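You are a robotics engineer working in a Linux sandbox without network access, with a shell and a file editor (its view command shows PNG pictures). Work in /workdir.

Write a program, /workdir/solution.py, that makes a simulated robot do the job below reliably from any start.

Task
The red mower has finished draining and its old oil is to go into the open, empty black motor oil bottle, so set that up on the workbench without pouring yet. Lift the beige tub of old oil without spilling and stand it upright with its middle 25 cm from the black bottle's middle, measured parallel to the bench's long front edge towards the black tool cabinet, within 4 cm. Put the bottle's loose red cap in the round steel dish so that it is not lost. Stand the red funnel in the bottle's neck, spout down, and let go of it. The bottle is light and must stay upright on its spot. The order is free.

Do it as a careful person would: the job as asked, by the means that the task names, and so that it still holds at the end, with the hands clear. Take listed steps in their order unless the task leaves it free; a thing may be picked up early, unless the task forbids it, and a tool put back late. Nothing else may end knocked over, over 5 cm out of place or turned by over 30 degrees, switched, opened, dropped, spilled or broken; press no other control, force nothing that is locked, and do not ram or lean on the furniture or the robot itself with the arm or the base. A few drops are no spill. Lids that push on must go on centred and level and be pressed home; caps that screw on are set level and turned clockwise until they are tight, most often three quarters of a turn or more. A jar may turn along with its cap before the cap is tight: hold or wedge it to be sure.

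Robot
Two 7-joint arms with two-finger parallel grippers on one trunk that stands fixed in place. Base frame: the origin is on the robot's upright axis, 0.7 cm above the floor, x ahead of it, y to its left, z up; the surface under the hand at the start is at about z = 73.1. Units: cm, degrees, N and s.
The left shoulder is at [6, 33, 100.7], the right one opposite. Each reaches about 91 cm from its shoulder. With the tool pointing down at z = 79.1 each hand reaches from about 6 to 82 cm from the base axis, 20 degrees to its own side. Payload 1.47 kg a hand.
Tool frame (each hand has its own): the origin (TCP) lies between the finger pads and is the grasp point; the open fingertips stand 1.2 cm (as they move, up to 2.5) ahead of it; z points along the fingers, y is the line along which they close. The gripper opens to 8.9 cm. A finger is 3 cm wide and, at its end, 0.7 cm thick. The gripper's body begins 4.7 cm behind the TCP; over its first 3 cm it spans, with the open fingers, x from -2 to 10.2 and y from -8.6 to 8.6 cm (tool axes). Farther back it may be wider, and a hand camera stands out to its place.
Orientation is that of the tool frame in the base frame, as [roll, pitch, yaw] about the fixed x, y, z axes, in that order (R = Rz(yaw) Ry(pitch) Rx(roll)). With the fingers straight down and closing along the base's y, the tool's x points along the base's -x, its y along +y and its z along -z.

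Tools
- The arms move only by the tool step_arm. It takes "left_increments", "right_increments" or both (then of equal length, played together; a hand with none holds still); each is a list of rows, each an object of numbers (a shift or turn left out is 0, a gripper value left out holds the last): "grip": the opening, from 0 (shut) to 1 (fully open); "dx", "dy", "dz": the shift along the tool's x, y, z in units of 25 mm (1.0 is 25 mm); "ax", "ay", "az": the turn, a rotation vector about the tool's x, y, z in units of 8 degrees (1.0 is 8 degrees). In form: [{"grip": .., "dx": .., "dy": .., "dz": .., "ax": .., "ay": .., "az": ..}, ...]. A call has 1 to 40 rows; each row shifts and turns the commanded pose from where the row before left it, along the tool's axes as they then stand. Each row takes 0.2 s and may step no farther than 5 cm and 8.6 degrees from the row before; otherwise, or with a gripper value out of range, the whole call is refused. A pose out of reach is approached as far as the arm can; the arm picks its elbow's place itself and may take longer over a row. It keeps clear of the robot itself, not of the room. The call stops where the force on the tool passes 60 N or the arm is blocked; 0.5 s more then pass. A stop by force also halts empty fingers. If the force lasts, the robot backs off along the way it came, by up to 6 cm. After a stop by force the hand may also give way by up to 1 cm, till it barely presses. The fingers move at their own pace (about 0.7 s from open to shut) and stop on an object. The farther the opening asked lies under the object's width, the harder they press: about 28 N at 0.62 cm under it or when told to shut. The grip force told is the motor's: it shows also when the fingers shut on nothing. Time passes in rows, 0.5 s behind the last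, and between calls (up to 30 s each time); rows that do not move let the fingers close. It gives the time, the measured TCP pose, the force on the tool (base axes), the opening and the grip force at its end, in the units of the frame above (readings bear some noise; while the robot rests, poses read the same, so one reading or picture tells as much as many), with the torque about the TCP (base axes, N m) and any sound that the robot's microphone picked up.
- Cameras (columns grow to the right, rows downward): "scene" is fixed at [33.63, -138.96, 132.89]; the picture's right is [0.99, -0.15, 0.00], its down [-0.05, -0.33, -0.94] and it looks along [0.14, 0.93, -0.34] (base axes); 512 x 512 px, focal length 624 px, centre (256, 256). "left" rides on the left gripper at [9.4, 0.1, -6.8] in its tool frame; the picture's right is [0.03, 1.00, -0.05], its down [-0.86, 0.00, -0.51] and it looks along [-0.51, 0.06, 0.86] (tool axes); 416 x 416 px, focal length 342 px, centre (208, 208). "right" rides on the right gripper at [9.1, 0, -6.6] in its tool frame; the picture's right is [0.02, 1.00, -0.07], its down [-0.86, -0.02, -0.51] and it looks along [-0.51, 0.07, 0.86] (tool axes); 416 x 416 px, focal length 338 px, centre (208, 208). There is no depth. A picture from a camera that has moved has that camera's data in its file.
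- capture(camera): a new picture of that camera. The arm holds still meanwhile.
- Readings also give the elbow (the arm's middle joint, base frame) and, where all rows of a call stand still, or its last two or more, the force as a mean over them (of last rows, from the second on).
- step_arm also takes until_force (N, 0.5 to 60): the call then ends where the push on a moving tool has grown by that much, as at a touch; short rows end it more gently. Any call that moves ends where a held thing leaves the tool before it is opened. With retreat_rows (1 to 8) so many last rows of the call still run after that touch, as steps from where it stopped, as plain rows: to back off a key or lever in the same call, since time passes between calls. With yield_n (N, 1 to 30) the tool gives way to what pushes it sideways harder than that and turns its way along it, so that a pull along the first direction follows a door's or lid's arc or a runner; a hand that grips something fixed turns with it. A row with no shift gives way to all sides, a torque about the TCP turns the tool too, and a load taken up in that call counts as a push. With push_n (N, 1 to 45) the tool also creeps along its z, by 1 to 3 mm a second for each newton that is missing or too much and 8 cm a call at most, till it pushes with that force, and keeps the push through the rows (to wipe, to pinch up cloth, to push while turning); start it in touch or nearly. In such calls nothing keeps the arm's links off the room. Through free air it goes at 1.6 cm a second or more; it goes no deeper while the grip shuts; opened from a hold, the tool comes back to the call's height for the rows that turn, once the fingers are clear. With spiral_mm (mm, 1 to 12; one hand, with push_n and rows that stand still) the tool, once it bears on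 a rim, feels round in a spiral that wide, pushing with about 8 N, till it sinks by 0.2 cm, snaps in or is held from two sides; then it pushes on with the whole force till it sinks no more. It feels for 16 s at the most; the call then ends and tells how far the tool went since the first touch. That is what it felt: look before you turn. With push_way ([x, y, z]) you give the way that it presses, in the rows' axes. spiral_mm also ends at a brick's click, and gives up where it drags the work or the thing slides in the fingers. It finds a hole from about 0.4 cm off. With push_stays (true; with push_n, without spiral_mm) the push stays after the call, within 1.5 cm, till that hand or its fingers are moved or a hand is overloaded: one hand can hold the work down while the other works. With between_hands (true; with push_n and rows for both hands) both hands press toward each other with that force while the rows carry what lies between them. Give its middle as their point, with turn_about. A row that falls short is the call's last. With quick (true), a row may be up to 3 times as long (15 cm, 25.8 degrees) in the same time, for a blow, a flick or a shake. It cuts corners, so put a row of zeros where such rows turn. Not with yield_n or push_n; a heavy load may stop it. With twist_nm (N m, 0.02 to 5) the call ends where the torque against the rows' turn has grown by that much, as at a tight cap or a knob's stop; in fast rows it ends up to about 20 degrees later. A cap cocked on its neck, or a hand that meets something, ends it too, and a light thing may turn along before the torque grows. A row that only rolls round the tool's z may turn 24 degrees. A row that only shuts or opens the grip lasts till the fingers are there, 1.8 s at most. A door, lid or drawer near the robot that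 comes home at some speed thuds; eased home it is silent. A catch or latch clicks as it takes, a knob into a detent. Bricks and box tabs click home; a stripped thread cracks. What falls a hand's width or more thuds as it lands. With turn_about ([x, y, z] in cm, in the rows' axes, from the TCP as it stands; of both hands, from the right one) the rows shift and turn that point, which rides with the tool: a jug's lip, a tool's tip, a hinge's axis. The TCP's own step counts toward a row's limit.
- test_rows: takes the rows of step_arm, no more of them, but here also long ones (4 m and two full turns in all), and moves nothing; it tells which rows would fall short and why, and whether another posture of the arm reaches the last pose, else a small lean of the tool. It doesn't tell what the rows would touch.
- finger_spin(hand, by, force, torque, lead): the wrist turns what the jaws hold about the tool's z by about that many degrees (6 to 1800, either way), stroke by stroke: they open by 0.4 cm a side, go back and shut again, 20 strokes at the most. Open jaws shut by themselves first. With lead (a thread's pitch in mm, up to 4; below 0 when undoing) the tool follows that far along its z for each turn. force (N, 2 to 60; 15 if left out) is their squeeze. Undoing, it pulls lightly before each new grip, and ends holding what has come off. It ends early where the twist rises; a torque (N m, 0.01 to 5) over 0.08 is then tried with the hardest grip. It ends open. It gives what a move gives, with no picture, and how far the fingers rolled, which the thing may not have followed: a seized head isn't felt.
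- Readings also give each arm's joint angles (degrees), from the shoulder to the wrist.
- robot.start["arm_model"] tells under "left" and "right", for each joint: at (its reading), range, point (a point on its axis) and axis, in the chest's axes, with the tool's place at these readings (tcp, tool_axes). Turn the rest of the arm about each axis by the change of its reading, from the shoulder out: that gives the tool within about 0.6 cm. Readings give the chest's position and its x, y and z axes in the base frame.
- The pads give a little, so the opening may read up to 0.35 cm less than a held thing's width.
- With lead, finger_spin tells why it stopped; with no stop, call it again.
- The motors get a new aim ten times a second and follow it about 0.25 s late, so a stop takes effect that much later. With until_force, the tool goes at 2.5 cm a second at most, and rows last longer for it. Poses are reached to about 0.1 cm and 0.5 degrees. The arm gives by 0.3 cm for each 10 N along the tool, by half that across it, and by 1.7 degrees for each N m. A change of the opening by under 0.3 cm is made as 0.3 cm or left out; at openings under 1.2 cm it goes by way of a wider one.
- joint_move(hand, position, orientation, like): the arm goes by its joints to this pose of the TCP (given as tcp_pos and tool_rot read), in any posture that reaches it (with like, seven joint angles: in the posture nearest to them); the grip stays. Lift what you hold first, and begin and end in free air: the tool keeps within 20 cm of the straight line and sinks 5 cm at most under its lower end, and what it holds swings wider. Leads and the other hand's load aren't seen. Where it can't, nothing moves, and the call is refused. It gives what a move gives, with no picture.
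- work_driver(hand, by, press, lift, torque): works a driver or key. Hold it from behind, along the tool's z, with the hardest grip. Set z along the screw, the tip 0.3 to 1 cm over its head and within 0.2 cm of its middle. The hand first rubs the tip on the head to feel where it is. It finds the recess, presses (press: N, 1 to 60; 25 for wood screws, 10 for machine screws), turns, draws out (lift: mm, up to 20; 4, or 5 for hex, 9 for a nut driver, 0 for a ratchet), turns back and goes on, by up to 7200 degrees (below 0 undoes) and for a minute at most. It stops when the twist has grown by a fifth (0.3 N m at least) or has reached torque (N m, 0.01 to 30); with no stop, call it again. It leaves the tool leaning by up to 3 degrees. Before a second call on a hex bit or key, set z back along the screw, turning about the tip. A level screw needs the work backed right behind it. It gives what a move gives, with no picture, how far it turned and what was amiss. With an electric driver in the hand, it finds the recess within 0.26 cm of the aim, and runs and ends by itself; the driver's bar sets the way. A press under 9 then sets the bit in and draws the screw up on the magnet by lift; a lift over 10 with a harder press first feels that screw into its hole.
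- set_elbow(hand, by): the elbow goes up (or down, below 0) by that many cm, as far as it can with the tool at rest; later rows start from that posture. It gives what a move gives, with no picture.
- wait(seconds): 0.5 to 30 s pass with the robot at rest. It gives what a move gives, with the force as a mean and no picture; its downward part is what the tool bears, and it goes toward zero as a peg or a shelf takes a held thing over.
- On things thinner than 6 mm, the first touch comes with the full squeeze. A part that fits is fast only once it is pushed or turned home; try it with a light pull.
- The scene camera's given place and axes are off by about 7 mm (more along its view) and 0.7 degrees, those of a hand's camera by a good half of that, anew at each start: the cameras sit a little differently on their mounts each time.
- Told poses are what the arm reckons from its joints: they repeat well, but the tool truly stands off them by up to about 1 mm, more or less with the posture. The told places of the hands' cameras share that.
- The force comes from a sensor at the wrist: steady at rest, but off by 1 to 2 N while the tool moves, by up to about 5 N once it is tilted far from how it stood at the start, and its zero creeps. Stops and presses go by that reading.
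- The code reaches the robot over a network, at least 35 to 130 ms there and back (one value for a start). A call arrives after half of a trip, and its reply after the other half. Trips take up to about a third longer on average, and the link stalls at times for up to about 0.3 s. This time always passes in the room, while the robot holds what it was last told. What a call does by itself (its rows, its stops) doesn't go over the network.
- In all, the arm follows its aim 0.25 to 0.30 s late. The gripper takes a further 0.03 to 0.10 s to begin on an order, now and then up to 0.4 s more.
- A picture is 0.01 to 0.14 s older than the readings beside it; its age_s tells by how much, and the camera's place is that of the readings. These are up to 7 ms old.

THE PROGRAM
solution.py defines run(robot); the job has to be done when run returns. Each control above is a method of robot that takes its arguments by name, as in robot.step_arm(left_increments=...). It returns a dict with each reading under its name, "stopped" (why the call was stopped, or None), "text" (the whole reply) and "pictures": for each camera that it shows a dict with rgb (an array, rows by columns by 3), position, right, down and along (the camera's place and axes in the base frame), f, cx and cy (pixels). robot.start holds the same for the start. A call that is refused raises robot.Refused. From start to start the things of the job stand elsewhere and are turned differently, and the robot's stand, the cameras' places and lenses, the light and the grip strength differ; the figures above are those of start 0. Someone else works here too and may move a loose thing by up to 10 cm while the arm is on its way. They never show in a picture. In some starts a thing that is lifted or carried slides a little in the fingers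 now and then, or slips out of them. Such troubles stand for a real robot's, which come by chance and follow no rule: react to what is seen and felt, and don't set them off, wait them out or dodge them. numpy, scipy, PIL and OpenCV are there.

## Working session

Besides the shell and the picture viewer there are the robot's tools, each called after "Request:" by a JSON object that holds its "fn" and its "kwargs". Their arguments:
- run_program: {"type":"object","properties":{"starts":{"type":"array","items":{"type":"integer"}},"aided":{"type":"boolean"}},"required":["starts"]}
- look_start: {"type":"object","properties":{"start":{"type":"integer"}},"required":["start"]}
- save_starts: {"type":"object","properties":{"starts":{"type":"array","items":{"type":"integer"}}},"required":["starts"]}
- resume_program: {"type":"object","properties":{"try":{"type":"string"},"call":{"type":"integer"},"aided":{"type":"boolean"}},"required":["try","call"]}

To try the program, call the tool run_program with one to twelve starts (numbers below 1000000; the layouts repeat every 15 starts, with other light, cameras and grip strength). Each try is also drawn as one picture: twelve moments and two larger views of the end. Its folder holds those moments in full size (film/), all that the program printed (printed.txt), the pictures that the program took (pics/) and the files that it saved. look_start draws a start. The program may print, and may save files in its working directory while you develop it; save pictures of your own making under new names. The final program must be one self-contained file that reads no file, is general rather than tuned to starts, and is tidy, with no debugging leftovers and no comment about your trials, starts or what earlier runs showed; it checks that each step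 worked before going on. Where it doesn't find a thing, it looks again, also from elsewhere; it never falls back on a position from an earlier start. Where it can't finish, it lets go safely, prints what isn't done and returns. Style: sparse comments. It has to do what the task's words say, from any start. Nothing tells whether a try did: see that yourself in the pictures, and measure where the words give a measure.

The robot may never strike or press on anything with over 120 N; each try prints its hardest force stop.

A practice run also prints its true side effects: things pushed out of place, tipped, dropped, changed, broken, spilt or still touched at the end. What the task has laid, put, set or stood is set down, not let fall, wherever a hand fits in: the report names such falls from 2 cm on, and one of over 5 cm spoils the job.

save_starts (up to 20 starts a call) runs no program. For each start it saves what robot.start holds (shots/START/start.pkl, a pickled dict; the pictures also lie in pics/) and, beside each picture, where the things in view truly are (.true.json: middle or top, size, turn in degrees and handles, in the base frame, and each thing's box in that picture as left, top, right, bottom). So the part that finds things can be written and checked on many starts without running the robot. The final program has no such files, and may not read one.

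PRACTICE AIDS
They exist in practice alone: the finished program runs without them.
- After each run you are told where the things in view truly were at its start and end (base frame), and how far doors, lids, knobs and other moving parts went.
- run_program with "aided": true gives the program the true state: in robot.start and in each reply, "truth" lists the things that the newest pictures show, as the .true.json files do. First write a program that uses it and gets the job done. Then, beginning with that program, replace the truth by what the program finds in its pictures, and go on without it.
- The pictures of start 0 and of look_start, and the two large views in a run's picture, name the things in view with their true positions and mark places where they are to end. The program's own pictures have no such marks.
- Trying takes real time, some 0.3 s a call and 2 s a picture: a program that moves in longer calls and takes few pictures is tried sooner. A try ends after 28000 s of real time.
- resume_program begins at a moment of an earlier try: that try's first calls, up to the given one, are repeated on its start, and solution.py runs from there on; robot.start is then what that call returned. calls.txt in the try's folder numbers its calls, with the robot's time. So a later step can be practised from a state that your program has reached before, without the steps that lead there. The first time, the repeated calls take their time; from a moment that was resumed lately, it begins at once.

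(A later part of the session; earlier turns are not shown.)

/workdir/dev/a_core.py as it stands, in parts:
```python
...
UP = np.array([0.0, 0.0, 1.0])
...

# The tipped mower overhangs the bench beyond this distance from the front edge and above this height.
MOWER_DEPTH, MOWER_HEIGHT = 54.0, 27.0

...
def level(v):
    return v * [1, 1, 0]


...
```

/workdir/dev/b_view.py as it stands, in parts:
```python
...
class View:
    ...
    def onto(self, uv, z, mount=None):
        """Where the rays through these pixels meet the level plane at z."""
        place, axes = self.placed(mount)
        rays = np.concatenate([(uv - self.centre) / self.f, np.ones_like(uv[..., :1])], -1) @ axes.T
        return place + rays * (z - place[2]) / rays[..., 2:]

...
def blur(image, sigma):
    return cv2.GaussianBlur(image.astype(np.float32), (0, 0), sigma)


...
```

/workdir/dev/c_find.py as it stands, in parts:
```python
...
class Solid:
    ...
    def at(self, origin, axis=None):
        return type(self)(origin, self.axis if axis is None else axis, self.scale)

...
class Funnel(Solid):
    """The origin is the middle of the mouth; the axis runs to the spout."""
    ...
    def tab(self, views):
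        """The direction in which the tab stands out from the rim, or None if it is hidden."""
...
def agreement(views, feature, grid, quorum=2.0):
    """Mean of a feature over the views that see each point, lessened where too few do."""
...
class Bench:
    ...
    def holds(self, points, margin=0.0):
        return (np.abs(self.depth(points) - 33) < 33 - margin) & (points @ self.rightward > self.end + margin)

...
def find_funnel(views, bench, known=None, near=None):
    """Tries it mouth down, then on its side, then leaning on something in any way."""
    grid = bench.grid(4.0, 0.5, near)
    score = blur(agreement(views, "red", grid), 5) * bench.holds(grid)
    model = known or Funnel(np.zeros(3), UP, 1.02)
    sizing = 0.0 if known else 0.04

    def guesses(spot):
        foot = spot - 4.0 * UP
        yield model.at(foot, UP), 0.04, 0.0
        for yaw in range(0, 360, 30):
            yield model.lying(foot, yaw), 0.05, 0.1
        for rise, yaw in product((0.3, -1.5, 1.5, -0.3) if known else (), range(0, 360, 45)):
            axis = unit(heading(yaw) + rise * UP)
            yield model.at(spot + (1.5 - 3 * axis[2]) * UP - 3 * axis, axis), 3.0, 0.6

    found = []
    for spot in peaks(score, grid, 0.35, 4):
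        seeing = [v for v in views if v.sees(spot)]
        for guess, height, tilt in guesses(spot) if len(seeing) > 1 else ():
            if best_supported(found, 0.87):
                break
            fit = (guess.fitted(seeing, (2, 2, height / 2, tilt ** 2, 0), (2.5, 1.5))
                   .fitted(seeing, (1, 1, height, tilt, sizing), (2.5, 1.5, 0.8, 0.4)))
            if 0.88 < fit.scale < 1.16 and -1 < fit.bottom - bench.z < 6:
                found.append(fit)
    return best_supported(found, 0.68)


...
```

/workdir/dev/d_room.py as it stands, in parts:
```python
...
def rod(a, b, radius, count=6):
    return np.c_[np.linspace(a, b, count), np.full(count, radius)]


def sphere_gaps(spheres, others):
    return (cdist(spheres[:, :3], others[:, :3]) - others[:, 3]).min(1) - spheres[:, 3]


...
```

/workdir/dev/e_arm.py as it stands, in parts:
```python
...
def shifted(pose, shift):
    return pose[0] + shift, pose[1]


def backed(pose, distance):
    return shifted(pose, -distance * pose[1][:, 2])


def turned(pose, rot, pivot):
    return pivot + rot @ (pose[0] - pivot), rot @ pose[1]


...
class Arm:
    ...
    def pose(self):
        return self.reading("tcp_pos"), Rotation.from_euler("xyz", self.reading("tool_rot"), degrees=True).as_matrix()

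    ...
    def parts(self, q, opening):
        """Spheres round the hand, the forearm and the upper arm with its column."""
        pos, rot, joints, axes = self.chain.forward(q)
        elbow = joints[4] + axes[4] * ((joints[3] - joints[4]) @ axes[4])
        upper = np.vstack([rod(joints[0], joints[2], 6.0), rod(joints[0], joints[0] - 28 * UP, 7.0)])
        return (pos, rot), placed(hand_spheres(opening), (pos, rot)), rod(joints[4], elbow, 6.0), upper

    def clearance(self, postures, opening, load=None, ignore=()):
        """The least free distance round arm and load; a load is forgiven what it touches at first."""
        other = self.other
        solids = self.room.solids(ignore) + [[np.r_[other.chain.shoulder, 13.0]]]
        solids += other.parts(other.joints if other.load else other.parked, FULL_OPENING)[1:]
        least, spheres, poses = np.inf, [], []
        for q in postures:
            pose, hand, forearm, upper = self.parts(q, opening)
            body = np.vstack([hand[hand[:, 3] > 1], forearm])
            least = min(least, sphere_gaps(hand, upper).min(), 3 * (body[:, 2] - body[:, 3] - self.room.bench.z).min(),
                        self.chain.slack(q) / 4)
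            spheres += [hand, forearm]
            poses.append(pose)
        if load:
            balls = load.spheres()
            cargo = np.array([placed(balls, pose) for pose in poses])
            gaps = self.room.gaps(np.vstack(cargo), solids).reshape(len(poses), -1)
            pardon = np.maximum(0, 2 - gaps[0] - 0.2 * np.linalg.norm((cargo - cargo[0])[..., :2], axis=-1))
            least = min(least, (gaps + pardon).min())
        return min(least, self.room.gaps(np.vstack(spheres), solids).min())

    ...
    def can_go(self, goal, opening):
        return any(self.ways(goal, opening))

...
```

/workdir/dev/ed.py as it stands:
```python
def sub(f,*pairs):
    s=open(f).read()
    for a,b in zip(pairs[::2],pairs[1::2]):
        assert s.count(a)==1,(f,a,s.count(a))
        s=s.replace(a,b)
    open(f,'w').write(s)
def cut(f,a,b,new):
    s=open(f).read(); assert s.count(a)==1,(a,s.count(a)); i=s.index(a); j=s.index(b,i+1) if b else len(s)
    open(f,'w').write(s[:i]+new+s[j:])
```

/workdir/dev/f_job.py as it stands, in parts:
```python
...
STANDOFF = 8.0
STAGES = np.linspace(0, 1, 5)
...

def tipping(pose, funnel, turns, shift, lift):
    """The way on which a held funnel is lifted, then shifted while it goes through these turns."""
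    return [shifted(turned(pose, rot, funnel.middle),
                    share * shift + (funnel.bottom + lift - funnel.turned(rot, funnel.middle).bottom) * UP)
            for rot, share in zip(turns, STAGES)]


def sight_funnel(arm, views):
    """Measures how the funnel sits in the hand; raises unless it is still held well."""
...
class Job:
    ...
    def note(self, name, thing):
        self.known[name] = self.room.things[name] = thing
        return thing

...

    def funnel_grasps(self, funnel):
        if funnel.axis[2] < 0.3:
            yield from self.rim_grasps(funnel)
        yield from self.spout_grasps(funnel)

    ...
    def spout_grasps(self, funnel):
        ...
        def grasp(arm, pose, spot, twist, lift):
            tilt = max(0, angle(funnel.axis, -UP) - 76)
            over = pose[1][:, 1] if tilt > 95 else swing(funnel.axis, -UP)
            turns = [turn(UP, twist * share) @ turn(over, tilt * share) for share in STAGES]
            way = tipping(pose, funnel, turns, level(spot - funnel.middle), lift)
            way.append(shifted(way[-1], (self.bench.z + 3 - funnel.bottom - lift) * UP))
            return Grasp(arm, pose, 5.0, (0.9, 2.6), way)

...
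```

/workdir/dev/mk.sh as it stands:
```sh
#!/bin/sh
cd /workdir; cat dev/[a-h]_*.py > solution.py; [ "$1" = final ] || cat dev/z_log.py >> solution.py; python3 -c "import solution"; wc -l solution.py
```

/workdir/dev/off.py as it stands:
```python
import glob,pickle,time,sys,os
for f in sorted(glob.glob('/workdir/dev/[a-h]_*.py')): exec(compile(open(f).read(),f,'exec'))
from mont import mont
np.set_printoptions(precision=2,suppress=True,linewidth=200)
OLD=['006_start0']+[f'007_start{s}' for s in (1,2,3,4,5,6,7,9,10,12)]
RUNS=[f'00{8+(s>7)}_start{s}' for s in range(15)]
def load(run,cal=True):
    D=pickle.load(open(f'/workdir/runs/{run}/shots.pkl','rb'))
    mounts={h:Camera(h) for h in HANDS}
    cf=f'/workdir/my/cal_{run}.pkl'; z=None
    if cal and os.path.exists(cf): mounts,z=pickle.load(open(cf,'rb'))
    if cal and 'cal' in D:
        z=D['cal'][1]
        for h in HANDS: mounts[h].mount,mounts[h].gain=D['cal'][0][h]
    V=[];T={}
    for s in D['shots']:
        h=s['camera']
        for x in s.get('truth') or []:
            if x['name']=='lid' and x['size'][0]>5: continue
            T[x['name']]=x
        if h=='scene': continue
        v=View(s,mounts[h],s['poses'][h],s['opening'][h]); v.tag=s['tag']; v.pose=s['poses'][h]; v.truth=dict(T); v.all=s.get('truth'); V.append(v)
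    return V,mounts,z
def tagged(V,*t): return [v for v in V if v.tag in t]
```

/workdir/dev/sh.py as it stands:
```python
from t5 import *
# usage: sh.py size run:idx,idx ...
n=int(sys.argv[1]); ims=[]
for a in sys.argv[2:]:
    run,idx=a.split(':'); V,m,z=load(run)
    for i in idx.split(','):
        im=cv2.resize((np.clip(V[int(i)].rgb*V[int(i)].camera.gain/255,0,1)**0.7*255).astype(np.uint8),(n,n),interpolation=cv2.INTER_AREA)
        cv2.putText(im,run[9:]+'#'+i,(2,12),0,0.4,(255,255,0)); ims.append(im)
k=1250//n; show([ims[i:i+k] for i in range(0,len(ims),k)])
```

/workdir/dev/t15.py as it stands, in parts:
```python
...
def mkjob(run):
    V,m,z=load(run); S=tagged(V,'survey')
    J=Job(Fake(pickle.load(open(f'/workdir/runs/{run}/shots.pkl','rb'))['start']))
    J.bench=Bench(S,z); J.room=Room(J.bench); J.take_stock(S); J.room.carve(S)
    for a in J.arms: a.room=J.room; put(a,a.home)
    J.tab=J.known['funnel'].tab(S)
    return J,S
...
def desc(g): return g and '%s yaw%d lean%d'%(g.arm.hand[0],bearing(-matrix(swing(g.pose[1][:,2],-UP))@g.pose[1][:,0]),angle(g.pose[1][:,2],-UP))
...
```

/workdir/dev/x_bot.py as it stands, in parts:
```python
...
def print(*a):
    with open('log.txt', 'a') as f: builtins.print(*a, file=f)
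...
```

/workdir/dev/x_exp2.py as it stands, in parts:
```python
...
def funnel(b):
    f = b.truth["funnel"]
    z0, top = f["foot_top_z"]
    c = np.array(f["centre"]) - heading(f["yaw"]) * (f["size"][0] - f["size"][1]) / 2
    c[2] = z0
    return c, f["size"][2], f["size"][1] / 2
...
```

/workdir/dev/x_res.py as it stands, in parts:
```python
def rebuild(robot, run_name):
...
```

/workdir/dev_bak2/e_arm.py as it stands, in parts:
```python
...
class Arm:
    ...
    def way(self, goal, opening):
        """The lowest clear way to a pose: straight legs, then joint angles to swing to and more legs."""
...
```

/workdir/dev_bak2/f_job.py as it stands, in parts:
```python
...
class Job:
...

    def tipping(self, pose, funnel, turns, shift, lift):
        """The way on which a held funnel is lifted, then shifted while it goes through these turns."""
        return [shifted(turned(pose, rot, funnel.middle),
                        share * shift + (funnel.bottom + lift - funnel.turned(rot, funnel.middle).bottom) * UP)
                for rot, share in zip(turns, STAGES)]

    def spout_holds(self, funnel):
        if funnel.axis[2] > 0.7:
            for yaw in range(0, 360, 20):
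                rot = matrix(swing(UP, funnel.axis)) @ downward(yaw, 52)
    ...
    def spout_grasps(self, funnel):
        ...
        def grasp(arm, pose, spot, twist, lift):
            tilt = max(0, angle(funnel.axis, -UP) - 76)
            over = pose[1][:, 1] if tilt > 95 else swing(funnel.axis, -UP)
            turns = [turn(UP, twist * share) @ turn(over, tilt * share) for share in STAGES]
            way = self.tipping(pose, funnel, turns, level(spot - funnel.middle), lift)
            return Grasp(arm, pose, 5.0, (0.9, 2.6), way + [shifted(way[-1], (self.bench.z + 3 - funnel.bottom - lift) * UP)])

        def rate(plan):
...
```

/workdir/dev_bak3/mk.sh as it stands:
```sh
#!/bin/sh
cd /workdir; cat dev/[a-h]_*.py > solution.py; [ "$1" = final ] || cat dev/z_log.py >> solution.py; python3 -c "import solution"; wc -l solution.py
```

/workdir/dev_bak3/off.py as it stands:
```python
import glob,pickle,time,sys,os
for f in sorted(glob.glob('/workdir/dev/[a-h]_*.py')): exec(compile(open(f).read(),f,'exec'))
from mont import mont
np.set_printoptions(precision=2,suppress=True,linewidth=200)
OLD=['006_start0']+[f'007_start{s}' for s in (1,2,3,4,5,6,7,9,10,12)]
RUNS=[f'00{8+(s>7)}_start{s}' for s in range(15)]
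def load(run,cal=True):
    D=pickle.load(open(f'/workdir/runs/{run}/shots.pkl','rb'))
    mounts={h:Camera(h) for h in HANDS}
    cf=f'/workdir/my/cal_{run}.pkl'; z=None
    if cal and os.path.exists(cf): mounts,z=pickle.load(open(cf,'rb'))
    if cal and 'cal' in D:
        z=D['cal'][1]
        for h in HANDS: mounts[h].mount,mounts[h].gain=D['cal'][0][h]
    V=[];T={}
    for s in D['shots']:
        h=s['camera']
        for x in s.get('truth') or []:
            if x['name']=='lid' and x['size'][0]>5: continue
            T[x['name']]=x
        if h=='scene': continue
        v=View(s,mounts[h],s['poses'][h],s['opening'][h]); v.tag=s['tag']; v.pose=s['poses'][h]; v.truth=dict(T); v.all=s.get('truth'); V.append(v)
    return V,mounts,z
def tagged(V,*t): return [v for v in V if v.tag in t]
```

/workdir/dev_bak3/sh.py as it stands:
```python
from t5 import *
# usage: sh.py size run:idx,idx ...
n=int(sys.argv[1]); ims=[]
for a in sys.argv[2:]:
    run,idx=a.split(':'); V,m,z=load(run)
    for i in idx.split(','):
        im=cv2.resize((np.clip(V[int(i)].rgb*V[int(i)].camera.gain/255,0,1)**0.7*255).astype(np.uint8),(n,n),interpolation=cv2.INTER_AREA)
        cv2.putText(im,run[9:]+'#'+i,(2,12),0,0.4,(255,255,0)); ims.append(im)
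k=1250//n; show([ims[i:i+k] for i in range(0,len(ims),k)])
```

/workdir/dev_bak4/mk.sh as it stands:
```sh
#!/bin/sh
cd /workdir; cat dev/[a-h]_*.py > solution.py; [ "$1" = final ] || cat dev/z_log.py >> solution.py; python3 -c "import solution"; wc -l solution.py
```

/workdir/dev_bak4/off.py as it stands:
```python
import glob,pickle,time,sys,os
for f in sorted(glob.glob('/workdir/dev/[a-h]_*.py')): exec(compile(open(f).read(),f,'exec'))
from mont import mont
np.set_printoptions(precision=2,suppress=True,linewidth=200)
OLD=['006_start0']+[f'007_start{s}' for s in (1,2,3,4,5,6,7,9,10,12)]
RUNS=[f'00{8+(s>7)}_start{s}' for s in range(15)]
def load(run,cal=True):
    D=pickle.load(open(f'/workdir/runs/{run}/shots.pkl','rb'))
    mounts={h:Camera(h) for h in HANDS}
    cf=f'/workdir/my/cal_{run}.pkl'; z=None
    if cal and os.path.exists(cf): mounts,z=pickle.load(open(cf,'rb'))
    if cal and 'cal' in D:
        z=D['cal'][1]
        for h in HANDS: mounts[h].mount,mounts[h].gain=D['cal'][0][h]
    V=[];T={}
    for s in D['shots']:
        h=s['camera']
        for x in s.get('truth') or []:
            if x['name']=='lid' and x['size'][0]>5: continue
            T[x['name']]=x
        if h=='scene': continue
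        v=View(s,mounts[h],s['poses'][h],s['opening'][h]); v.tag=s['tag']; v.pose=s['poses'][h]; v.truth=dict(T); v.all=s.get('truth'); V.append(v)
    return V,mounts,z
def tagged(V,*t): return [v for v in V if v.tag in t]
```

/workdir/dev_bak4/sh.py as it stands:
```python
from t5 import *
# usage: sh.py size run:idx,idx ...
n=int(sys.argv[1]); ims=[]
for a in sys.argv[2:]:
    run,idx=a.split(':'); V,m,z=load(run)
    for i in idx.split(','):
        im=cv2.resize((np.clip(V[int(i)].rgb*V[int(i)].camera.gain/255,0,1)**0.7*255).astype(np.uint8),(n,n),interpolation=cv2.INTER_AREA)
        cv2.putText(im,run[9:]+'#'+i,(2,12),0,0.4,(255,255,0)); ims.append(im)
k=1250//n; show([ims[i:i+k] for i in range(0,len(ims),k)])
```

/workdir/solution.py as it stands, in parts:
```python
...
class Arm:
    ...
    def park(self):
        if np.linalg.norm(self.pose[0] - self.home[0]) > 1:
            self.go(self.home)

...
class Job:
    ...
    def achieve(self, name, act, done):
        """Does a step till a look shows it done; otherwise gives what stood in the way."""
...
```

```bash
cd /workdir; awk '$1>=76 && $1<=126' runs/035_start221/log.txt | sed 's/  */ /g' | cut -c1-230
```

```text
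 76 121.5 ~ look r #29
 77 125.3 ~ step_ r 16 [44.86, -15.89, 85.93] F [-0.1, -0.5, -0.1] o 5.0 q [4, 28, 1, 106, 34, 89, 31] 
 78 126.5 ~ step_ r {'grip': 0.0} [44.88, -15.9, 85.94] F [-0.1, -0.4, -0.1] o 1.77 q [4, 28, 1, 106, 34, 89, 31] 
 78 126.5 < pick Grasp(right [ 44.71 -15.83 86.05] z[-0.6 0.51 -0.62] then=True) 1.6s 
 79 131.7 ~ step_ r 23 [41.29, -13.12, 82.17] F [1.0, 2.5, -1.0] o 1.77 q [24, 12, 29, 140, -71, 63, 147] 
 80 134.7 ~ step_ r 12 [41.3, -13.12, 78.58] F [1.4, 2.4, 0.3] o 1.77 q [26, 19, 27, 139, -76, 64, 153] 
 80 134.7 > release right holds Funnel([ 49.17 -19.79 80.58] [-0.74 0.63 -0.25] k1.02 s0.00) tip [ 40. -12.04 77.52] funnel 4.50
 80 134.7 < note Funnel([ 49.17 -19.79 80.58] [-0.74 0.63 -0.25] k1.02 s0.00) 0.0s ('TRUE', [44.2, -14.5, 81.5], 0)
 81 135.9 ~ step_ r {'grip': 0.5056179775280899} [41.3, -13.23, 78.57] F [1.0, 2.5, 0.0] o 4.52 q [25, 19, 27, 139, -76, 64, 153] 
 82 137.7 ~ step_ r 6 [36.4, -9.1, 83.43] F [1.3, 2.3, -0.4] o 4.52 q [30, 12, 34, 138, -63, 70, 148] 
 82 137.7 > pick funnel .
 82 137.7 > locate funnel
 83 140.4 ~ step_ r 9 [46.9, -20.39, 111.58] F [0.2, 0.1, -0.2] o 4.52 q [11, -4, 15, 97, -15, 94, 115] 
 84 141.6 ~ step_ r {'grip': 1.0} [46.91, -20.43, 111.57] F [0.4, 0.0, -0.4] o 8.87 q [11, -4, 15, 97, -15, 94, 115] 
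 85 141.6 ~ look r #30
 86 143.5 ~ step_ r 6 [37.92, -33.37, 106.04] F [-0.2, -0.4, 0.5] o 8.87 q [2, -36, -8, 135, 6, 76, 114] 
 87 143.5 ~ look r #31
 87 143.5 < note Funnel([ 49.45 -19.86 80.97] [-0.72 0.57 -0.4 ] k1.02 s0.96) 0.0s ('TRUE', [45.7, -16.0, 77.7], 113)
 87 143.5 > rim_grasps Funnel([ 49.45 -19.86 80.97] [-0.72 0.57 -0.4 ] k1.02 s0.96)
 88 145.3 ~ step_ r {'grip': 0.4044943820224719} [37.94, -33.39, 106.08] F [-0.2, -0.2, 0.3] o 3.6 q [2, -36, -8, 135, 6, 76, 114] 
 89 149.5 ~ joint r 0 [50.52, -20.78, 93.49] F [-0.5, -0.9, -0.2] o 3.6 q [4, 17, 1, 101, 20, 85, -53] 
 90 150.3 ~ step_ r 1 [50.56, -20.78, 92.56] F [-0.4, -0.8, -0.1] o 3.6 q [4, 18, 1, 101, 21, 85, -54] 
 91 150.3 ~ look r #32
 92 154.2 ~ step_ r 16 [47.51, -18.4, 85.77] F [-0.5, -0.8, 0.0] o 3.6 q [6, 18, 3, 113, 22, 72, -55] 
 93 155.4 ~ step_ r {'grip': 0.0} [47.47, -18.44, 85.83] F [-0.4, -0.5, 2.3] o 0.77 q [6, 18, 3, 113, 22, 73, -55] 
 93 155.4 < pick Grasp(right [ 47.34 -18.25 85.74] z[-0.4 0.32 -0.86] then=True) 1.0s 
 94 157.1 ~ step_ r 14 [45.59, -16.77, 90.91] F [-0.1, -0.4, -0.4] o 0.0 q [13, -1, 6, 128, 8, 58, -37] STOP stopped in row 7 (right hand): the held thing left the tool; the commanded pose is now the 
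 94 157.1 FAILED seat_funnel it slipped out of the fingers
 94 157.1 > let_go funnel
 94 157.1 < note Funnel([ 49.01 -19.29 84.81] [-0.54 0.44 -0.72] k1.02 s0.00) 0.0s ('TRUE', [45.7, -16.0, 77.7], 113)
 95 158.3 ~ step_ r {'grip': 0.33707865168539325} [45.57, -16.76, 90.92] F [0.0, -0.3, -0.1] o 2.99 q [13, -1, 6, 128, 8, 58, -37] 
 96 159.9 ~ step_ r 5 [46.39, -17.55, 98.83] F [-0.4, -0.5, -0.3] o 2.99 q [12, -5, 5, 118, 8, 71, -37] 
 96 159.9 > funnel_seated
 96 159.9 < funnel_seated False 0.0s 
 96 159.9 > seat_funnel
 96 159.9 > locate bottle
 97 164.3 ~ joint r 0 [40.01, -46.08, 123.99] F [-0.1, -0.5, 0.1] o 2.99 q [-23, -15, -1, 87, 4, 106, 119] 
 98 166.5 ~ step_ l 8 [55.31, 19.77, 122.66] F [0.5, 0.2, 0.4] o 8.84 q [30, 18, -31, 54, 22, 110, 98] 
 99 166.5 ~ look l #33
100 168.8 ~ step_ l 8 [42.07, 46.04, 123.83] F [0.4, -0.5, 0.1] o 8.84 q [29, -12, -39, 81, -8, 109, 82] 
101 171.9 ~ step_ r 9 [55.34, -16.31, 122.77] F [-0.2, -0.2, -0.1] o 2.99 q [0, 18, 19, 52, 6, 107, 110] 
102 173.9 ~ step_ r {'grip': 1.0} [55.35, -16.22, 122.63] F [-0.2, -0.1, 0.0] o 8.84 q [0, 18, 19, 53, 6, 106, 110] 
103 173.9 ~ look r #34
103 173.9 < note Neck([55.36 1.74 96.42] [ 0. -0. 1.] k1.02 s1.00) 0.0s ('TRUE', [55.4, 1.8, 86.4], 0)
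103 173.9 > pick funnel .
103 173.9 > locate funnel
104 176.1 ~ step_ r 6 [46.12, -20.14, 114.41] F [-0.1, -0.4, -0.3] o 8.87 q [8, 4, 18, 82, -12, 109, 144] 
105 176.1 ~ look r #35
106 177.8 ~ step_ r 5 [38.42, -33.61, 108.74] F [-0.2, -0.2, -0.1] o 8.84 q [-3, -34, -4, 130, 9, 80, 111] 
107 177.8 ~ look r #36
108 180.4 ~ step_ r 8 [56.42, -33.58, 108.81] F [-0.1, -0.5, -0.4] o 8.84 q [3, 12, -10, 82, 11, 94, 53] 
109 180.4 ~ look r #37
110 182.8 ~ step_ r 8 [59.56, -18.01, 112.11] F [0.0, -0.2, 0.0] o 8.87 q [14, 18, 2, 68, -1, 93, 16] 
111 182.8 ~ look r #38
111 182.8 < note Funnel([ 18.48 -16.7 80.29] [ 0.89 0.3 -0.34] k1.02 s0.71) 0.0s ('TRUE', [23.5, -15.0, 77.2], 101)
111 182.8 > rim_grasps Funnel([ 18.48 -16.7 80.29] [ 0.89 0.3 -0.34] k1.02 s0.71)
112 185.6 ~ step_ r {'grip': 0.4044943820224719} [59.53, -18.0, 112.09] F [-0.1, -0.4, -0.3] o 3.6 q [14, 18, 2, 68, -1, 93, 16] 
113 190.0 ~ step_ r 20 [15.21, -10.34, 88.6] F [1.5, 2.9, -0.3] o 3.6 q [60, -15, 46, 153, -33, 77, -17] {'right hand out of reach, approached as far as the arm can': "row 19 (row 19: the arm would meet the robot's body; short by 
113 190.0 FAILED pick the right arm fell short (out of reach)
113 190.0 > let_go funnel
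113 190.0 > funnel_seated
113 190.0 < funnel_seated False 0.0s 
113 190.0 > seat_funnel
113 190.0 > locate bottle
114 191.9 ~ step_ r 2 [15.17, -10.36, 93.44] F [1.4, 3.0, -0.3] o 3.6 q [70, -22, 35, 151, -31, 84, -24] 
115 195.6 ~ joint r 0 [39.99, -46.04, 124.06] F [-0.1, -0.4, -0.5] o 3.6 q [-24, -15, 0, 87, 5, 106, 119] 
116 198.6 ~ step_ l 8 [55.36, 19.76, 122.73] F [0.4, -0.1, -0.1] o 8.84 q [30, 17, -30, 54, 22, 109, 98] 
117 198.6 ~ look l #39
118 200.9 ~ step_ l 8 [42.02, 45.99, 124.06] F [0.5, -0.6, -0.1] o 8.84 q [30, -12, -40, 80, -8, 110, 83] 
119 203.6 ~ step_ r 9 [55.29, -16.19, 122.63] F [-0.2, -0.3, 0.0] o 3.6 q [-1, 18, 20, 53, 6, 106, 110] 
120 205.2 ~ step_ r {'grip': 1.0} [55.29, -16.22, 122.6] F [-0.2, -0.5, -0.2] o 8.84 q [-1, 18, 20, 53, 6, 106, 110] 
121 205.2 ~ look r #40
121 205.2 < note Neck([55.35 1.74 96.43] [ 0. -0. 1.] k1.02 s1.00) 0.0s ('TRUE', [55.4, 1.8, 86.4], 0)
121 205.2 > pick funnel .
121 205.2 > locate funnel
122 207.7 ~ step_ r 8 [36.78, -24.87, 105.53] F [-0.4, -0.5, -0.1] o 8.84 q [-6, -24, 12, 124, 12, 89, 34] 
123 207.7 ~ look r #41
124 210.0 ~ step_ r 8 [31.68, -9.7, 108.76] F [-0.4, -0.5, 0.0] o 8.84 q [13, -28, 22, 121, 10, 85, 2] 
125 210.0 ~ look r #42
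126 212.6 ~ joint r 0 [21.16, -3.57, 108.7] F [0.0, -0.6, 0.0] o 8.84 q [61, -29, 1, 124, 0, 84, -28] 
```

View /workdir/runs/035_start221/film.png

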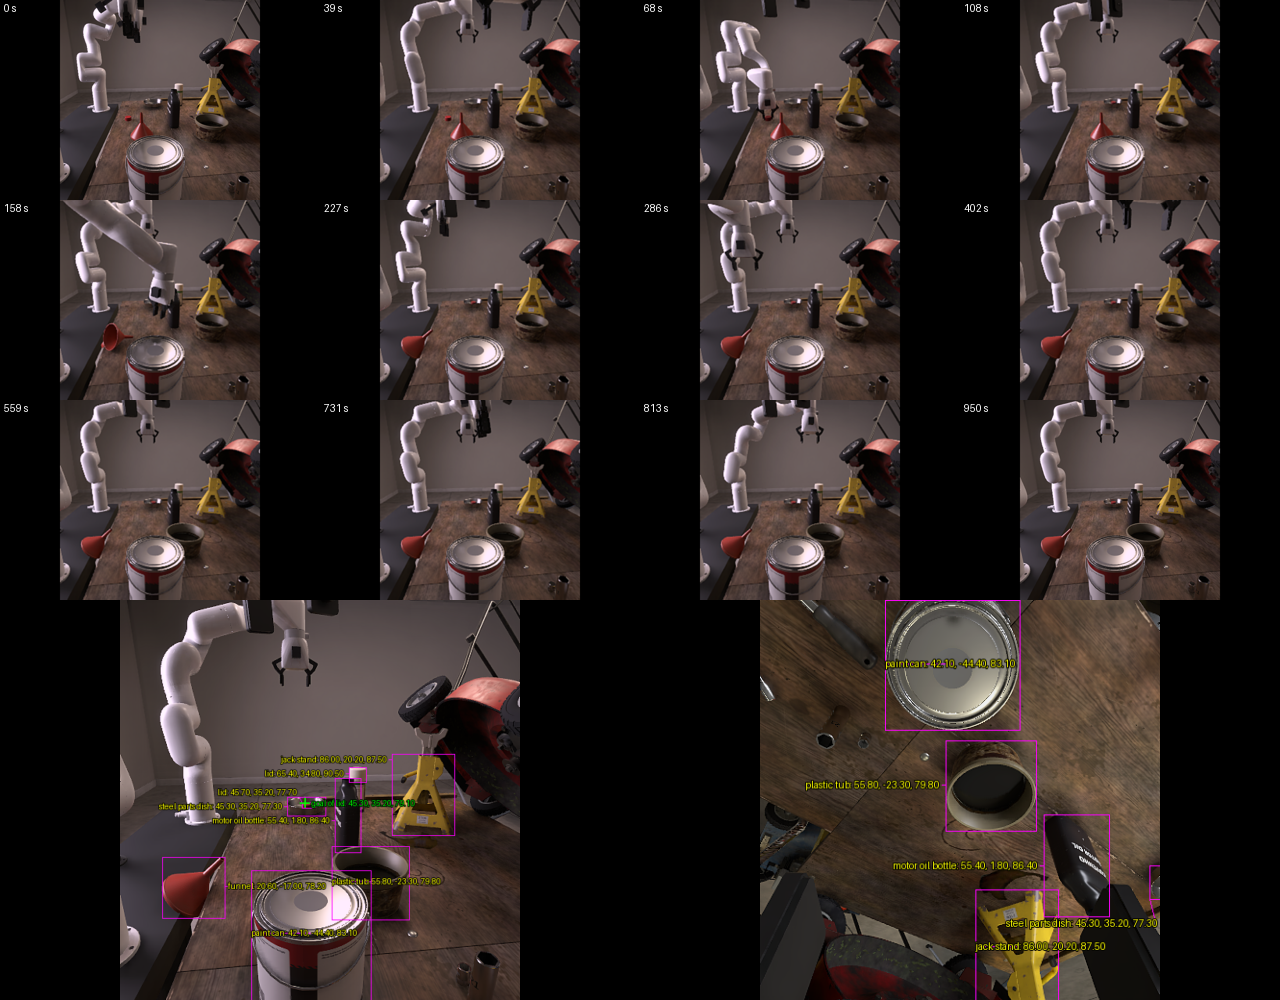

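```bash
cd /workdir/dev; cat > t42.py <<'E'
from off import *
import re
n=0
for run in sorted(os.listdir('../runs')):
    f=f'../runs/{run}/log.txt'
    if run<'013' or not os.path.exists(f): continue
    L=open(f).read().split('\n'); n+=1
    for i,l in enumerate(L):
        if 'FAILED' in l and 'slipped' in l:
            N=[re.search(r'note (\w+)\(\[(.*?)\] \[(.*?)\] k([\d.]+)',x) for x in L[i:]]; N=[k for k in N if k]
            if not N or N[0][1]!='Funnel': continue
            F=[Funnel(np.array(k[2].split(),float),np.array(k[3].split(),float),float(k[4])) for k in N if k[1]=='Funnel'][:2]
            z=pickle.load(open(f'../runs/{run}/shots.pkl','rb'))['cal'][1]
            print(run,l.split()[3],'from',F[0].middle,'axis',F[0].axis,'h%.1f'%(F[0].bottom-z),*(('moved',(F[1].middle-F[0].middle)[:2],'axis',F[1].axis) if F[1:] else ('LOST',)))
print(n)
E
python3 t42.py; python3 sh.py 310 035_start221:35,36,37,38,41,42,43,44
```

```text
014_start103 seat_funnel from [ 41.88 -18.43  82.66] axis [-0.95  0.29  0.07] h-0.0 moved [ 6.47 -0.4 ] axis [-0. -0.  1.]
014_start106 seat_funnel from [ 40.08 -35.96  81.25] axis [-0.61  0.57  0.55] h-0.0 moved [ 3.87 -5.3 ] axis [-0. -0.  1.]
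021_start116 seat_funnel from [ 39.69 -10.24  84.08] axis [-0.35  0.28 -0.9 ] h0.0 moved [-9.29 -1.2 ] axis [ 0.76  0.52 -0.4 ]
021_start120 seat_funnel from [ 47.87 -31.55  78.86] axis [-0.5  -0.86  0.08] h0.0 moved [5.27 4.92] axis [-0.  0.  1.]
021_start123 line_up from [ 38.01 -32.8   88.01] axis [-0.02 -0.08 -1.  ] h0.0 moved [ 4.56 -1.52] axis [-0.91 -0.09 -0.4 ]
022_start125 seat_funnel from [ 41.31 -14.68  80.09] axis [-0.79  0.59 -0.16] h-0.0 moved [10.12  3.5 ] axis [-0. -0.  1.]
022_start130 seat_funnel from [ 53.   -29.79  80.79] axis [-0.16 -0.96 -0.22] h-0.0 moved [2.79 4.64] axis [ 0.45 -0.8  -0.4 ]
022_start132 seat_funnel from [ 39.67 -17.18  79.72] axis [ 0.12 -0.68  0.72] h0.0 moved [-1.97  5.03] axis [-0.  0.  1.]
022_start132 seat_funnel from [ 48.42 -16.58  82.83] axis [-0.11  0.02 -0.99] h0.0 LOST
024_start136 seat_funnel from [ 37.41 -32.21  79.18] axis [-0.05 -0.29  0.96] h0.0 moved [-0.74  0.12] axis [ 0. -0.  1.]
035_start218 seat_funnel from [ 49.55 -30.53  80.29] axis [-0.51  0.86 -0.07] h-0.0 moved [ 0.12 -1.77] axis [ 0. -0.  1.]
035_start221 seat_funnel from [ 47.36 -17.95  82.61] axis [-0.54  0.44 -0.72] h0.1 moved [-26.15   2.17] axis [ 0.89  0.3  -0.34]
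101
```

View /workdir/my/a.png

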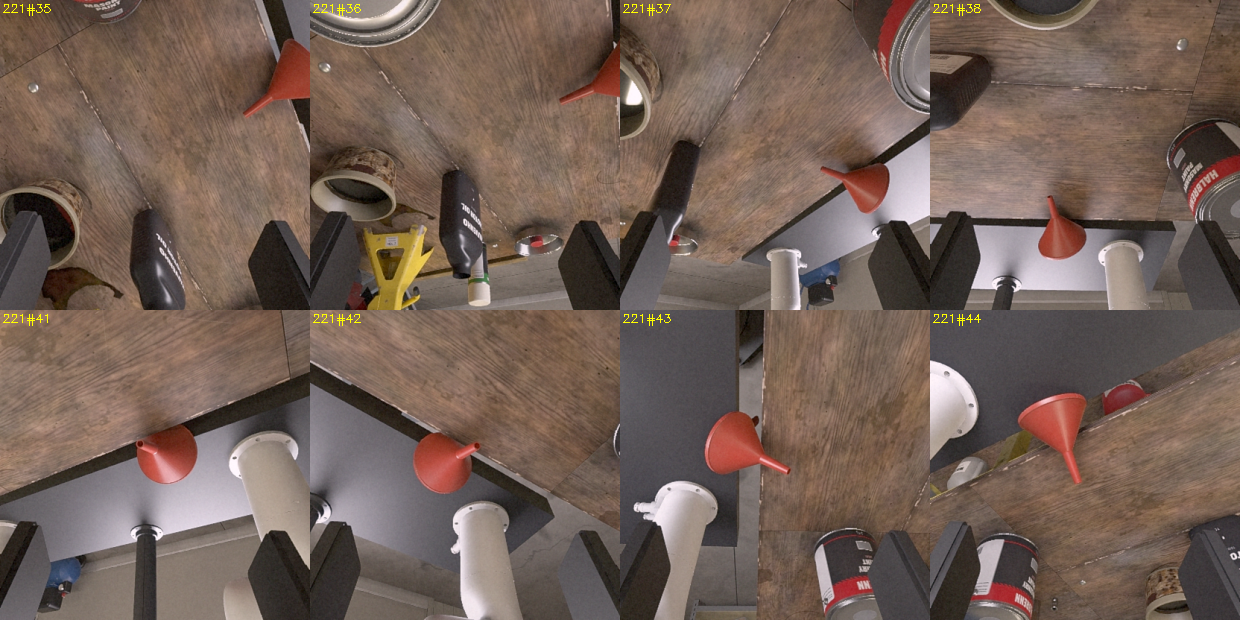

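```bash
cd /workdir/dev; grep -h "robot's body" ../runs/0[1-3]*/log.txt | sed 's/  */ /g' | cut -c1-150 | head; cat > t43.py <<'E'
from t15 import *
import re
J,S=mkjob('035_start221'); V,m,z=load('035_start221')
A=dict(l=J.arms[0],r=J.arms[1]); R=[]
# post foot and column foot from two views
for nm,a,b in (('post',(41,146,533-310),(38,1007-930,283)),('col',(41,264,452-310),(38,1121-930,253))):
    best=min((np.linalg.norm(V[a[0]].onto(np.array(a[1:])*416/310,h)-V[b[0]].onto(np.array(b[1:])*416/310,h)),h) for h in np.arange(60,85,.25))
    print(nm,best,V[a[0]].onto(np.array(a[1:])*416/310,best[1]))
for run in sorted(os.listdir('../runs')):
    f=f'../runs/{run}/log.txt'
    if run<'012' or not os.path.exists(f): continue
    for l in open(f):
        k=re.search(r'~ \w+ ([lr]) .* q \[(.*?)\]',l)
        if k:
            q=np.array(k[2].split(','),float); a=A[k[1]]; pose,hand,fore,upper=a.parts(q,4.0)
            post=rod([0,0,70.],[0,0,150.],0,30)
            R.append((q[3],sphere_gaps(hand,upper).min(),sphere_gaps(np.vstack([hand,fore]),post).min(),"robot's body" in l))
R=np.array(R); ok=R[R[:,3]==0]
print(R[R[:,3]==1]); print(np.sort(ok[:,0])[-10:],np.sort(ok[:,1])[:10],np.sort(ok[:,2])[:10],sep='\n')
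E
python3 t43.py
```

```text
113 190.0 ~ step_ r 20 [15.21, -10.34, 88.6] F [1.5, 2.9, -0.3] o 3.6 q [60, -15, 46, 153, -33, 77, -17] {'right hand out of reach, approached as far 
post (np.float64(0.46255198829859506), np.float64(74.75)) [-9.86 -0.06 74.75]
col (np.float64(0.7558453578588658), np.float64(74.75)) [  7.39 -33.55  74.75]
[[153.    11.61  -1.09   1.  ]]
[168. 168. 168. 168. 168. 168. 168. 168. 169. 169.]
[6.36 6.36 7.13 7.22 8.74 8.76 8.76 8.76 8.76 9.08]
[-2.99 -2.84 -2.69 -2.69 -1.99 -1.84 -1.04 -0.89 -0.61 -0.31]
```

```bash
cd /workdir/dev; sed -i 's/post=rod(\[0,0,70.\],\[0,0,150.\],0,30)/post=rod([-10,0,75.],[-10,0,150.],0,30); B=np.vstack([hand,fore]); near=B[sphere_gaps(B,post).argmin()]/; s/"robot.s body" in l))/"robot\x27s body" in l,*near))/' t43.py; echo 'print(ok[np.argsort(ok[:,2])[:14]])' >> t43.py; python3 t43.py
```

```text
post (np.float64(0.46255198829859506), np.float64(74.75)) [-9.86 -0.06 74.75]
col (np.float64(0.7558453578588658), np.float64(74.75)) [  7.39 -33.55  74.75]
[[153.    11.61   1.36   1.    -3.94  -1.87 103.     5.  ]]
[168. 168. 168. 168. 168. 168. 168. 168. 169. 169.]
[6.36 6.36 7.13 7.22 8.74 8.76 8.76 8.76 8.76 9.08]
[-1.8   1.16  1.16  1.37  1.48  1.48  1.8   1.8   1.83  1.91]
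[[137.    24.9   -1.8    0.    -6.86   2.77 116.02   6.  ]
 [163.    16.99   1.16   0.    -4.7   -4.82 116.47   6.  ]
 [163.    16.99   1.16   0.    -4.7   -4.82 116.47   6.  ]
 [121.    26.41   1.37   0.    -2.78  -1.48 111.18   6.  ]
 [161.    16.66   1.48   0.    -3.87  -4.29 116.5    6.  ]
 [161.    16.66   1.48   0.    -3.87  -4.29 116.5    6.  ]
 [122.    26.66   1.8    0.    -2.51  -2.16 108.72   6.  ]
 [122.    26.66   1.8    0.    -2.51  -2.16 108.72   6.  ]
 [160.    17.04   1.83   0.    -3.66  -4.51 117.24   6.  ]
 [151.    11.3    1.91   0.    -3.39  -1.92 107.94   5.  ]
 [160.    17.04   2.15   0.    -3.16  -4.35 117.24   6.  ]
 [164.    17.13   2.6    0.    -5.56  -7.34 119.62   6.  ]
 [163.    16.55   3.92   0.    -4.1   -7.97 121.4    6.  ]
 [162.    16.8    4.74   0.    -3.52  -8.52 122.47   6.  ]]
```

```bash
cd /workdir/dev; cat > /tmp/e.py <<'E'
from ed import *
sub('a_core.py','''
# The tipped mower''','''ROBOT_POST = (-10.0, 0.0, 75.0), (-10.0, 0.0, 101.0)

# The tipped mower''')
sub('e_arm.py','''[[np.r_[other.chain.shoulder, 13.0]]]''','''[[np.r_[other.chain.shoulder, 13.0]], rod(*ROBOT_POST, 4.0)]''')
sub('c_find.py','''    """Tries it mouth down, then on its side, then leaning on something in any way."""
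    grid = bench.grid(4.0, 0.5, near)
    score = blur(agreement(views, "red", grid), 5) * bench.holds(grid)
''','''    """Tries it mouth down, then on its side, then leaning on something or over the edge in any way."""
    grid = bench.grid(4.0, 0.5, near)
    score = blur(agreement(views, "red", grid), 5) * (bench.holds(grid) | bench.holds(grid + 12 * bench.inward))
''','''            if 0.88 < fit.scale < 1.16 and -1 < fit.bottom - bench.z < 6:
''','''            lowest = -1 if bench.holds(fit.middle, 5) else -7
            if 0.88 < fit.scale < 1.16 and lowest < fit.bottom - bench.z < 6:
''')
sub('f_job.py','''def tipping(pose, funnel, turns, shift, lift):
    """The way on which a held funnel is lifted, then shifted while it goes through these turns."""
    return [shifted(turned(pose, rot, funnel.middle),
                    share * shift + (funnel.bottom + lift - funnel.turned(rot, funnel.middle).bottom) * UP)
            for rot, share in zip(turns, STAGES)]


''','',
'''    def funnel_grasps(self, funnel):
''','''    def tipping(self, pose, funnel, turns, shift, lift):
        """The way on which a held funnel is lifted, then shifted while it goes through these turns."""
        height = max(funnel.bottom, self.bench.z) + lift
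        return [shifted(turned(pose, rot, funnel.middle),
                        share * shift + (height - funnel.turned(rot, funnel.middle).bottom) * UP)
                for rot, share in zip(turns, STAGES)]

    def funnel_grasps(self, funnel):
''','''            way = tipping(pose, funnel, turns, level(spot - funnel.middle), lift)
            way.append(shifted(way[-1], (self.bench.z + 3 - funnel.bottom - lift) * UP))
''','''            way = self.tipping(pose, funnel, turns, level(spot - funnel.middle), lift)
            way.append(shifted(way[-1], (3 - lift - max(0, funnel.bottom - self.bench.z)) * UP))
''','''                way = tipping(''','''                way = self.tipping(''')
E
PYTHONPATH=. python3 /tmp/e.py
cat > t44.py <<'E'
from t15 import *
J,S=mkjob('035_start221'); V,m,z=load('035_start221')
C=J.known['cap']; J.note('cap',C.at(J.known['dish'].origin-UP))
F=Funnel([49.01,-19.29,84.81],[-0.54,0.44,-0.72],1.02)
for ii in ((35,36),(36,37),(37,38),(41,42),(42,43),(43,44)):
    t=time.process_time(); vs=[V[i] for i in ii]; f=find_funnel(vs,J.bench,F,F.middle); print(ii,f and (f.origin,f.axis,f.support,f.bottom-z),V[ii[1]].truth['funnel']['centre'],V[ii[1]].truth['funnel']['tilt'],time.process_time()-t)
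    if f:
        F=J.note('funnel',f); J.tab=f.tab(vs); t=time.process_time()
        g=next((g for g in J.funnel_grasps(f) if g.arm.can_go(backed(g.pose,STANDOFF),g.opening)),None)
        print('   ',desc(g),g and (g.opening,g.pose[0],g.then[-1][0]),time.process_time()-t)
E
python3 t44.py
```

```text
(35, 36) None [23.7, -14.8, 77.2] 103 0.007237550000000148
(36, 37) None [23.6, -14.9, 77.2] 102 0.004191349999999261
(37, 38) (array([ 18.21, -16.73,  79.58]), array([ 0.94,  0.28, -0.19]), np.float64(0.8417721518987342), np.float64(-1.6039031259432903)) [23.5, -15.0, 77.2] 101 0.7504108599999997
    r yaw-163 lean0 (5.0, array([ 26.85, -14.18,  79.11]), array([ 55.28, -23.87,  83.23])) 2.636315819
(41, 42) (array([ 15.33, -17.13,  74.9 ]), array([ 0.79, -0.  ,  0.62]), np.float64(0.7909090909090909), np.float64(-5.039126074299745)) [20.9, -16.9, 77.9] 52 0.7682077999999999
    l yaw0 lean0 (5.0, array([ 22.54, -17.15,  81.87]), array([44.02, -8.03, 82.73])) 4.952685638
(42, 43) (array([ 15.2 , -17.16,  74.95]), array([ 0.8 , -0.01,  0.61]), np.float64(0.9060402684563759), np.float64(-5.0406504654544335)) [20.9, -16.9, 77.9] 51 0.24131228999999976
    r yaw-178 lean22 (5.0, array([ 22.28, -16.79,  82.33]), array([ 49.63, -13.78,  83.25])) 5.013043629
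(43, 44) (array([ 15.24, -17.17,  75.  ]), array([0.77, 0.01, 0.64]), np.float64(0.9578313253012049), np.float64(-4.855153689310981)) [20.8, -16.9, 78.0] 51 0.23781686999999962
    r yaw-177 lean22 (5.0, array([ 22.09, -16.62,  82.66]), array([ 49.45, -13.74,  83.19])) 4.916017859
```

```bash
cd /workdir; grep -n "ROBOT_POST\|def tipping\|self.tipping\|lowest = " dev/[a-h]_*.py; cat dev/x_res.py; ls runs | tail -3
```

```text
dev/a_core.py:26:ROBOT_POST = (-10.0, 0.0, 75.0), (-10.0, 0.0, 101.0)
dev/c_find.py:330:            lowest = -1 if bench.holds(fit.middle, 5) else -7
dev/e_arm.py:118:        solids = self.room.solids(ignore) + [[np.r_[other.chain.shoulder, 13.0]], rod(*ROBOT_POST, 4.0)]
dev/f_job.py:246:    def tipping(self, pose, funnel, turns, shift, lift):
dev/f_job.py:300:            way = self.tipping(pose, funnel, turns, level(spot - funnel.middle), lift)
dev/f_job.py:346:                way = self.tipping(pose, funnel, turns, shift, lift)

def rebuild(robot, run_name):
    D = _pk.load(open(f"/workdir/runs/{run_name}/shots.pkl", "rb"))
    class Fake: start = D["start"]
    job = Job(Fake); link = job.arms[0].link; link.robot, link.state = robot, robot.start
    cams = {a.hand: a.camera for a in job.arms}
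    for h in HANDS: cams[h].mount, cams[h].gain = D["cal"][0][h]
    views = [View(s, cams[s["camera"]], s["poses"][s["camera"]], s["opening"][s["camera"]]) for s in D["shots"] if s["tag"] == "survey"]
    job.bench = Bench(views, D["cal"][1]); job.room = Room(job.bench); job.take_stock(views); job.room.carve(views)
    for a in job.arms: a.room = job.room
    return job
def _run(robot):
    job = rebuild(robot, "014_start107"); arm = job.arms[1]
    job.note("cap", job.known["cap"].at(job.known["dish"].origin - 1.5 * UP))
    arm.load = job.known["funnel"].at([65.94, 1.75, 115.07], [0, 0, -1]).relative(arm.pose); del job.room.things["funnel"]
    try: job.stand_funnel(arm)
    except Failed as e: job.let_go("funnel")
    _log("seated?", confirmed(job.funnel_seated))
    _log(job.achieve("funnel", job.seat_funnel, job.funnel_seated))
    for a in job.arms: a.park()
035_start219
035_start220
035_start221
```

```bash
cd /workdir; sh dev/mk.sh; head -11 dev/x_res.py >> solution.py; cat >> solution.py <<'E'
def _run(robot):
    job = rebuild(robot, "035_start221")
    job.note("cap", job.known["cap"].at(job.known["dish"].origin - 1.5 * UP))
    job.note("funnel", job.known["funnel"].at([49.01, -19.29, 84.81], [-0.54, 0.44, -0.72]))
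    print(job.achieve("funnel", job.seat_funnel, job.funnel_seated))
    for a in job.arms: a.park()
E
```

```text
1798 solution.py
```

Request:
{"fn": "resume_program", "kwargs": {"try": "035_start221", "call": 96, "aided": true}}

```text
start 221: the program ran to its end; ended at 356 s after 104 calls; force stops 0; side effects: none; picture: runs/036_start221/film.png
truly, at the start (base frame, cm): funnel middle [37.4, -8.7, 81.5], turned 92.0 degrees; motor oil bottle middle [55.4, 1.8, 86.4], turned -89.0 degrees; jack stand middle [86.0, 20.2, 87.5], turned -109.0 degrees; lid middle [28.5, 10.1, 76.3], turned -90.0 degrees; steel parts dish middle [45.3, 35.2, 77.3], turned -171.0 degrees; plastic tub middle [71.4, -13.2, 79.8], turned -95.0 degrees; workbench top top [56.2, -27.3, 75.2], turned -89.0 degrees
truly, at the end (base frame, cm): funnel middle [55.4, 2.8, 97.9], turned 91.0 degrees; motor oil bottle middle [55.4, 1.8, 86.4], turned -89.0 degrees; jack stand middle [86.0, 20.2, 87.5], turned -109.0 degrees; lid middle [45.7, 35.2, 77.7], turned -90.0 degrees; steel parts dish middle [45.3, 35.2, 77.3], turned -171.0 degrees; plastic tub middle [71.4, -13.2, 79.8], turned -95.0 degrees; workbench top top [56.2, -27.3, 75.2], turned -89.0 degrees; paint can middle [42.1, -44.4, 83.1], turned 170.0 degrees; lid middle [65.4, 34.8, 90.5], turned -125.0 degrees
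truly, parts that move: red mower rear right wheel turns from 0 (shut) to 360 (open) degrees: -0 at the start, -0 to -0 on the way, -0 at the end; jack stand post slides from 0 (shut) to 132 (open) mm: 26 at the start, 26 to 26 on the way, 26 at the end; jack stand release lever turns from 0 (shut) to 48 (open) degrees: -0 at the start, -0 to -0 on the way, -0 at the end; red mower front right wheel turns from 0 (shut) to 360 (open) degrees: -0 at the start, -0 to -0 on the way, -0 at the end
None
```

Request:
{"fn": "resume_program", "kwargs": {"try": "035_start221", "call": 121, "aided": true}}

```text
start 221: the program ran to its end; ended at 362 s after 93 calls; force stops 0; side effects: none; picture: runs/037_start221/film.png
truly, at the start (base frame, cm): funnel middle [37.4, -8.7, 81.5], turned 92.0 degrees; motor oil bottle middle [55.4, 1.8, 86.4], turned -89.0 degrees; jack stand middle [86.0, 20.2, 87.5], turned -109.0 degrees; lid middle [28.5, 10.1, 76.3], turned -90.0 degrees; steel parts dish middle [45.3, 35.2, 77.3], turned -171.0 degrees; plastic tub middle [71.4, -13.2, 79.8], turned -95.0 degrees; workbench top top [56.2, -27.3, 75.2], turned -89.0 degrees
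truly, at the end (base frame, cm): funnel middle [55.9, 2.7, 97.9], turned 61.0 degrees; motor oil bottle middle [55.4, 1.8, 86.4], turned -89.0 degrees; jack stand middle [86.0, 20.2, 87.5], turned -109.0 degrees; lid middle [45.7, 35.2, 77.7], turned -90.0 degrees; steel parts dish middle [45.3, 35.2, 77.3], turned -171.0 degrees; plastic tub middle [71.4, -13.2, 79.8], turned -95.0 degrees; workbench top top [56.2, -27.3, 75.2], turned -89.0 degrees; paint can middle [42.1, -44.4, 83.1], turned 170.0 degrees; lid middle [65.4, 34.8, 90.5], turned -125.0 degrees
truly, parts that move: red mower rear right wheel turns from 0 (shut) to 360 (open) degrees: -0 at the start, -0 to -0 on the way, -0 at the end; jack stand post slides from 0 (shut) to 132 (open) mm: 26 at the start, 26 to 26 on the way, 26 at the end; jack stand release lever turns from 0 (shut) to 48 (open) degrees: -0 at the start, -0 to -0 on the way, -0 at the end; red mower front right wheel turns from 0 (shut) to 360 (open) degrees: -0 at the start, -0 to -0 on the way, -0 at the end
None
```

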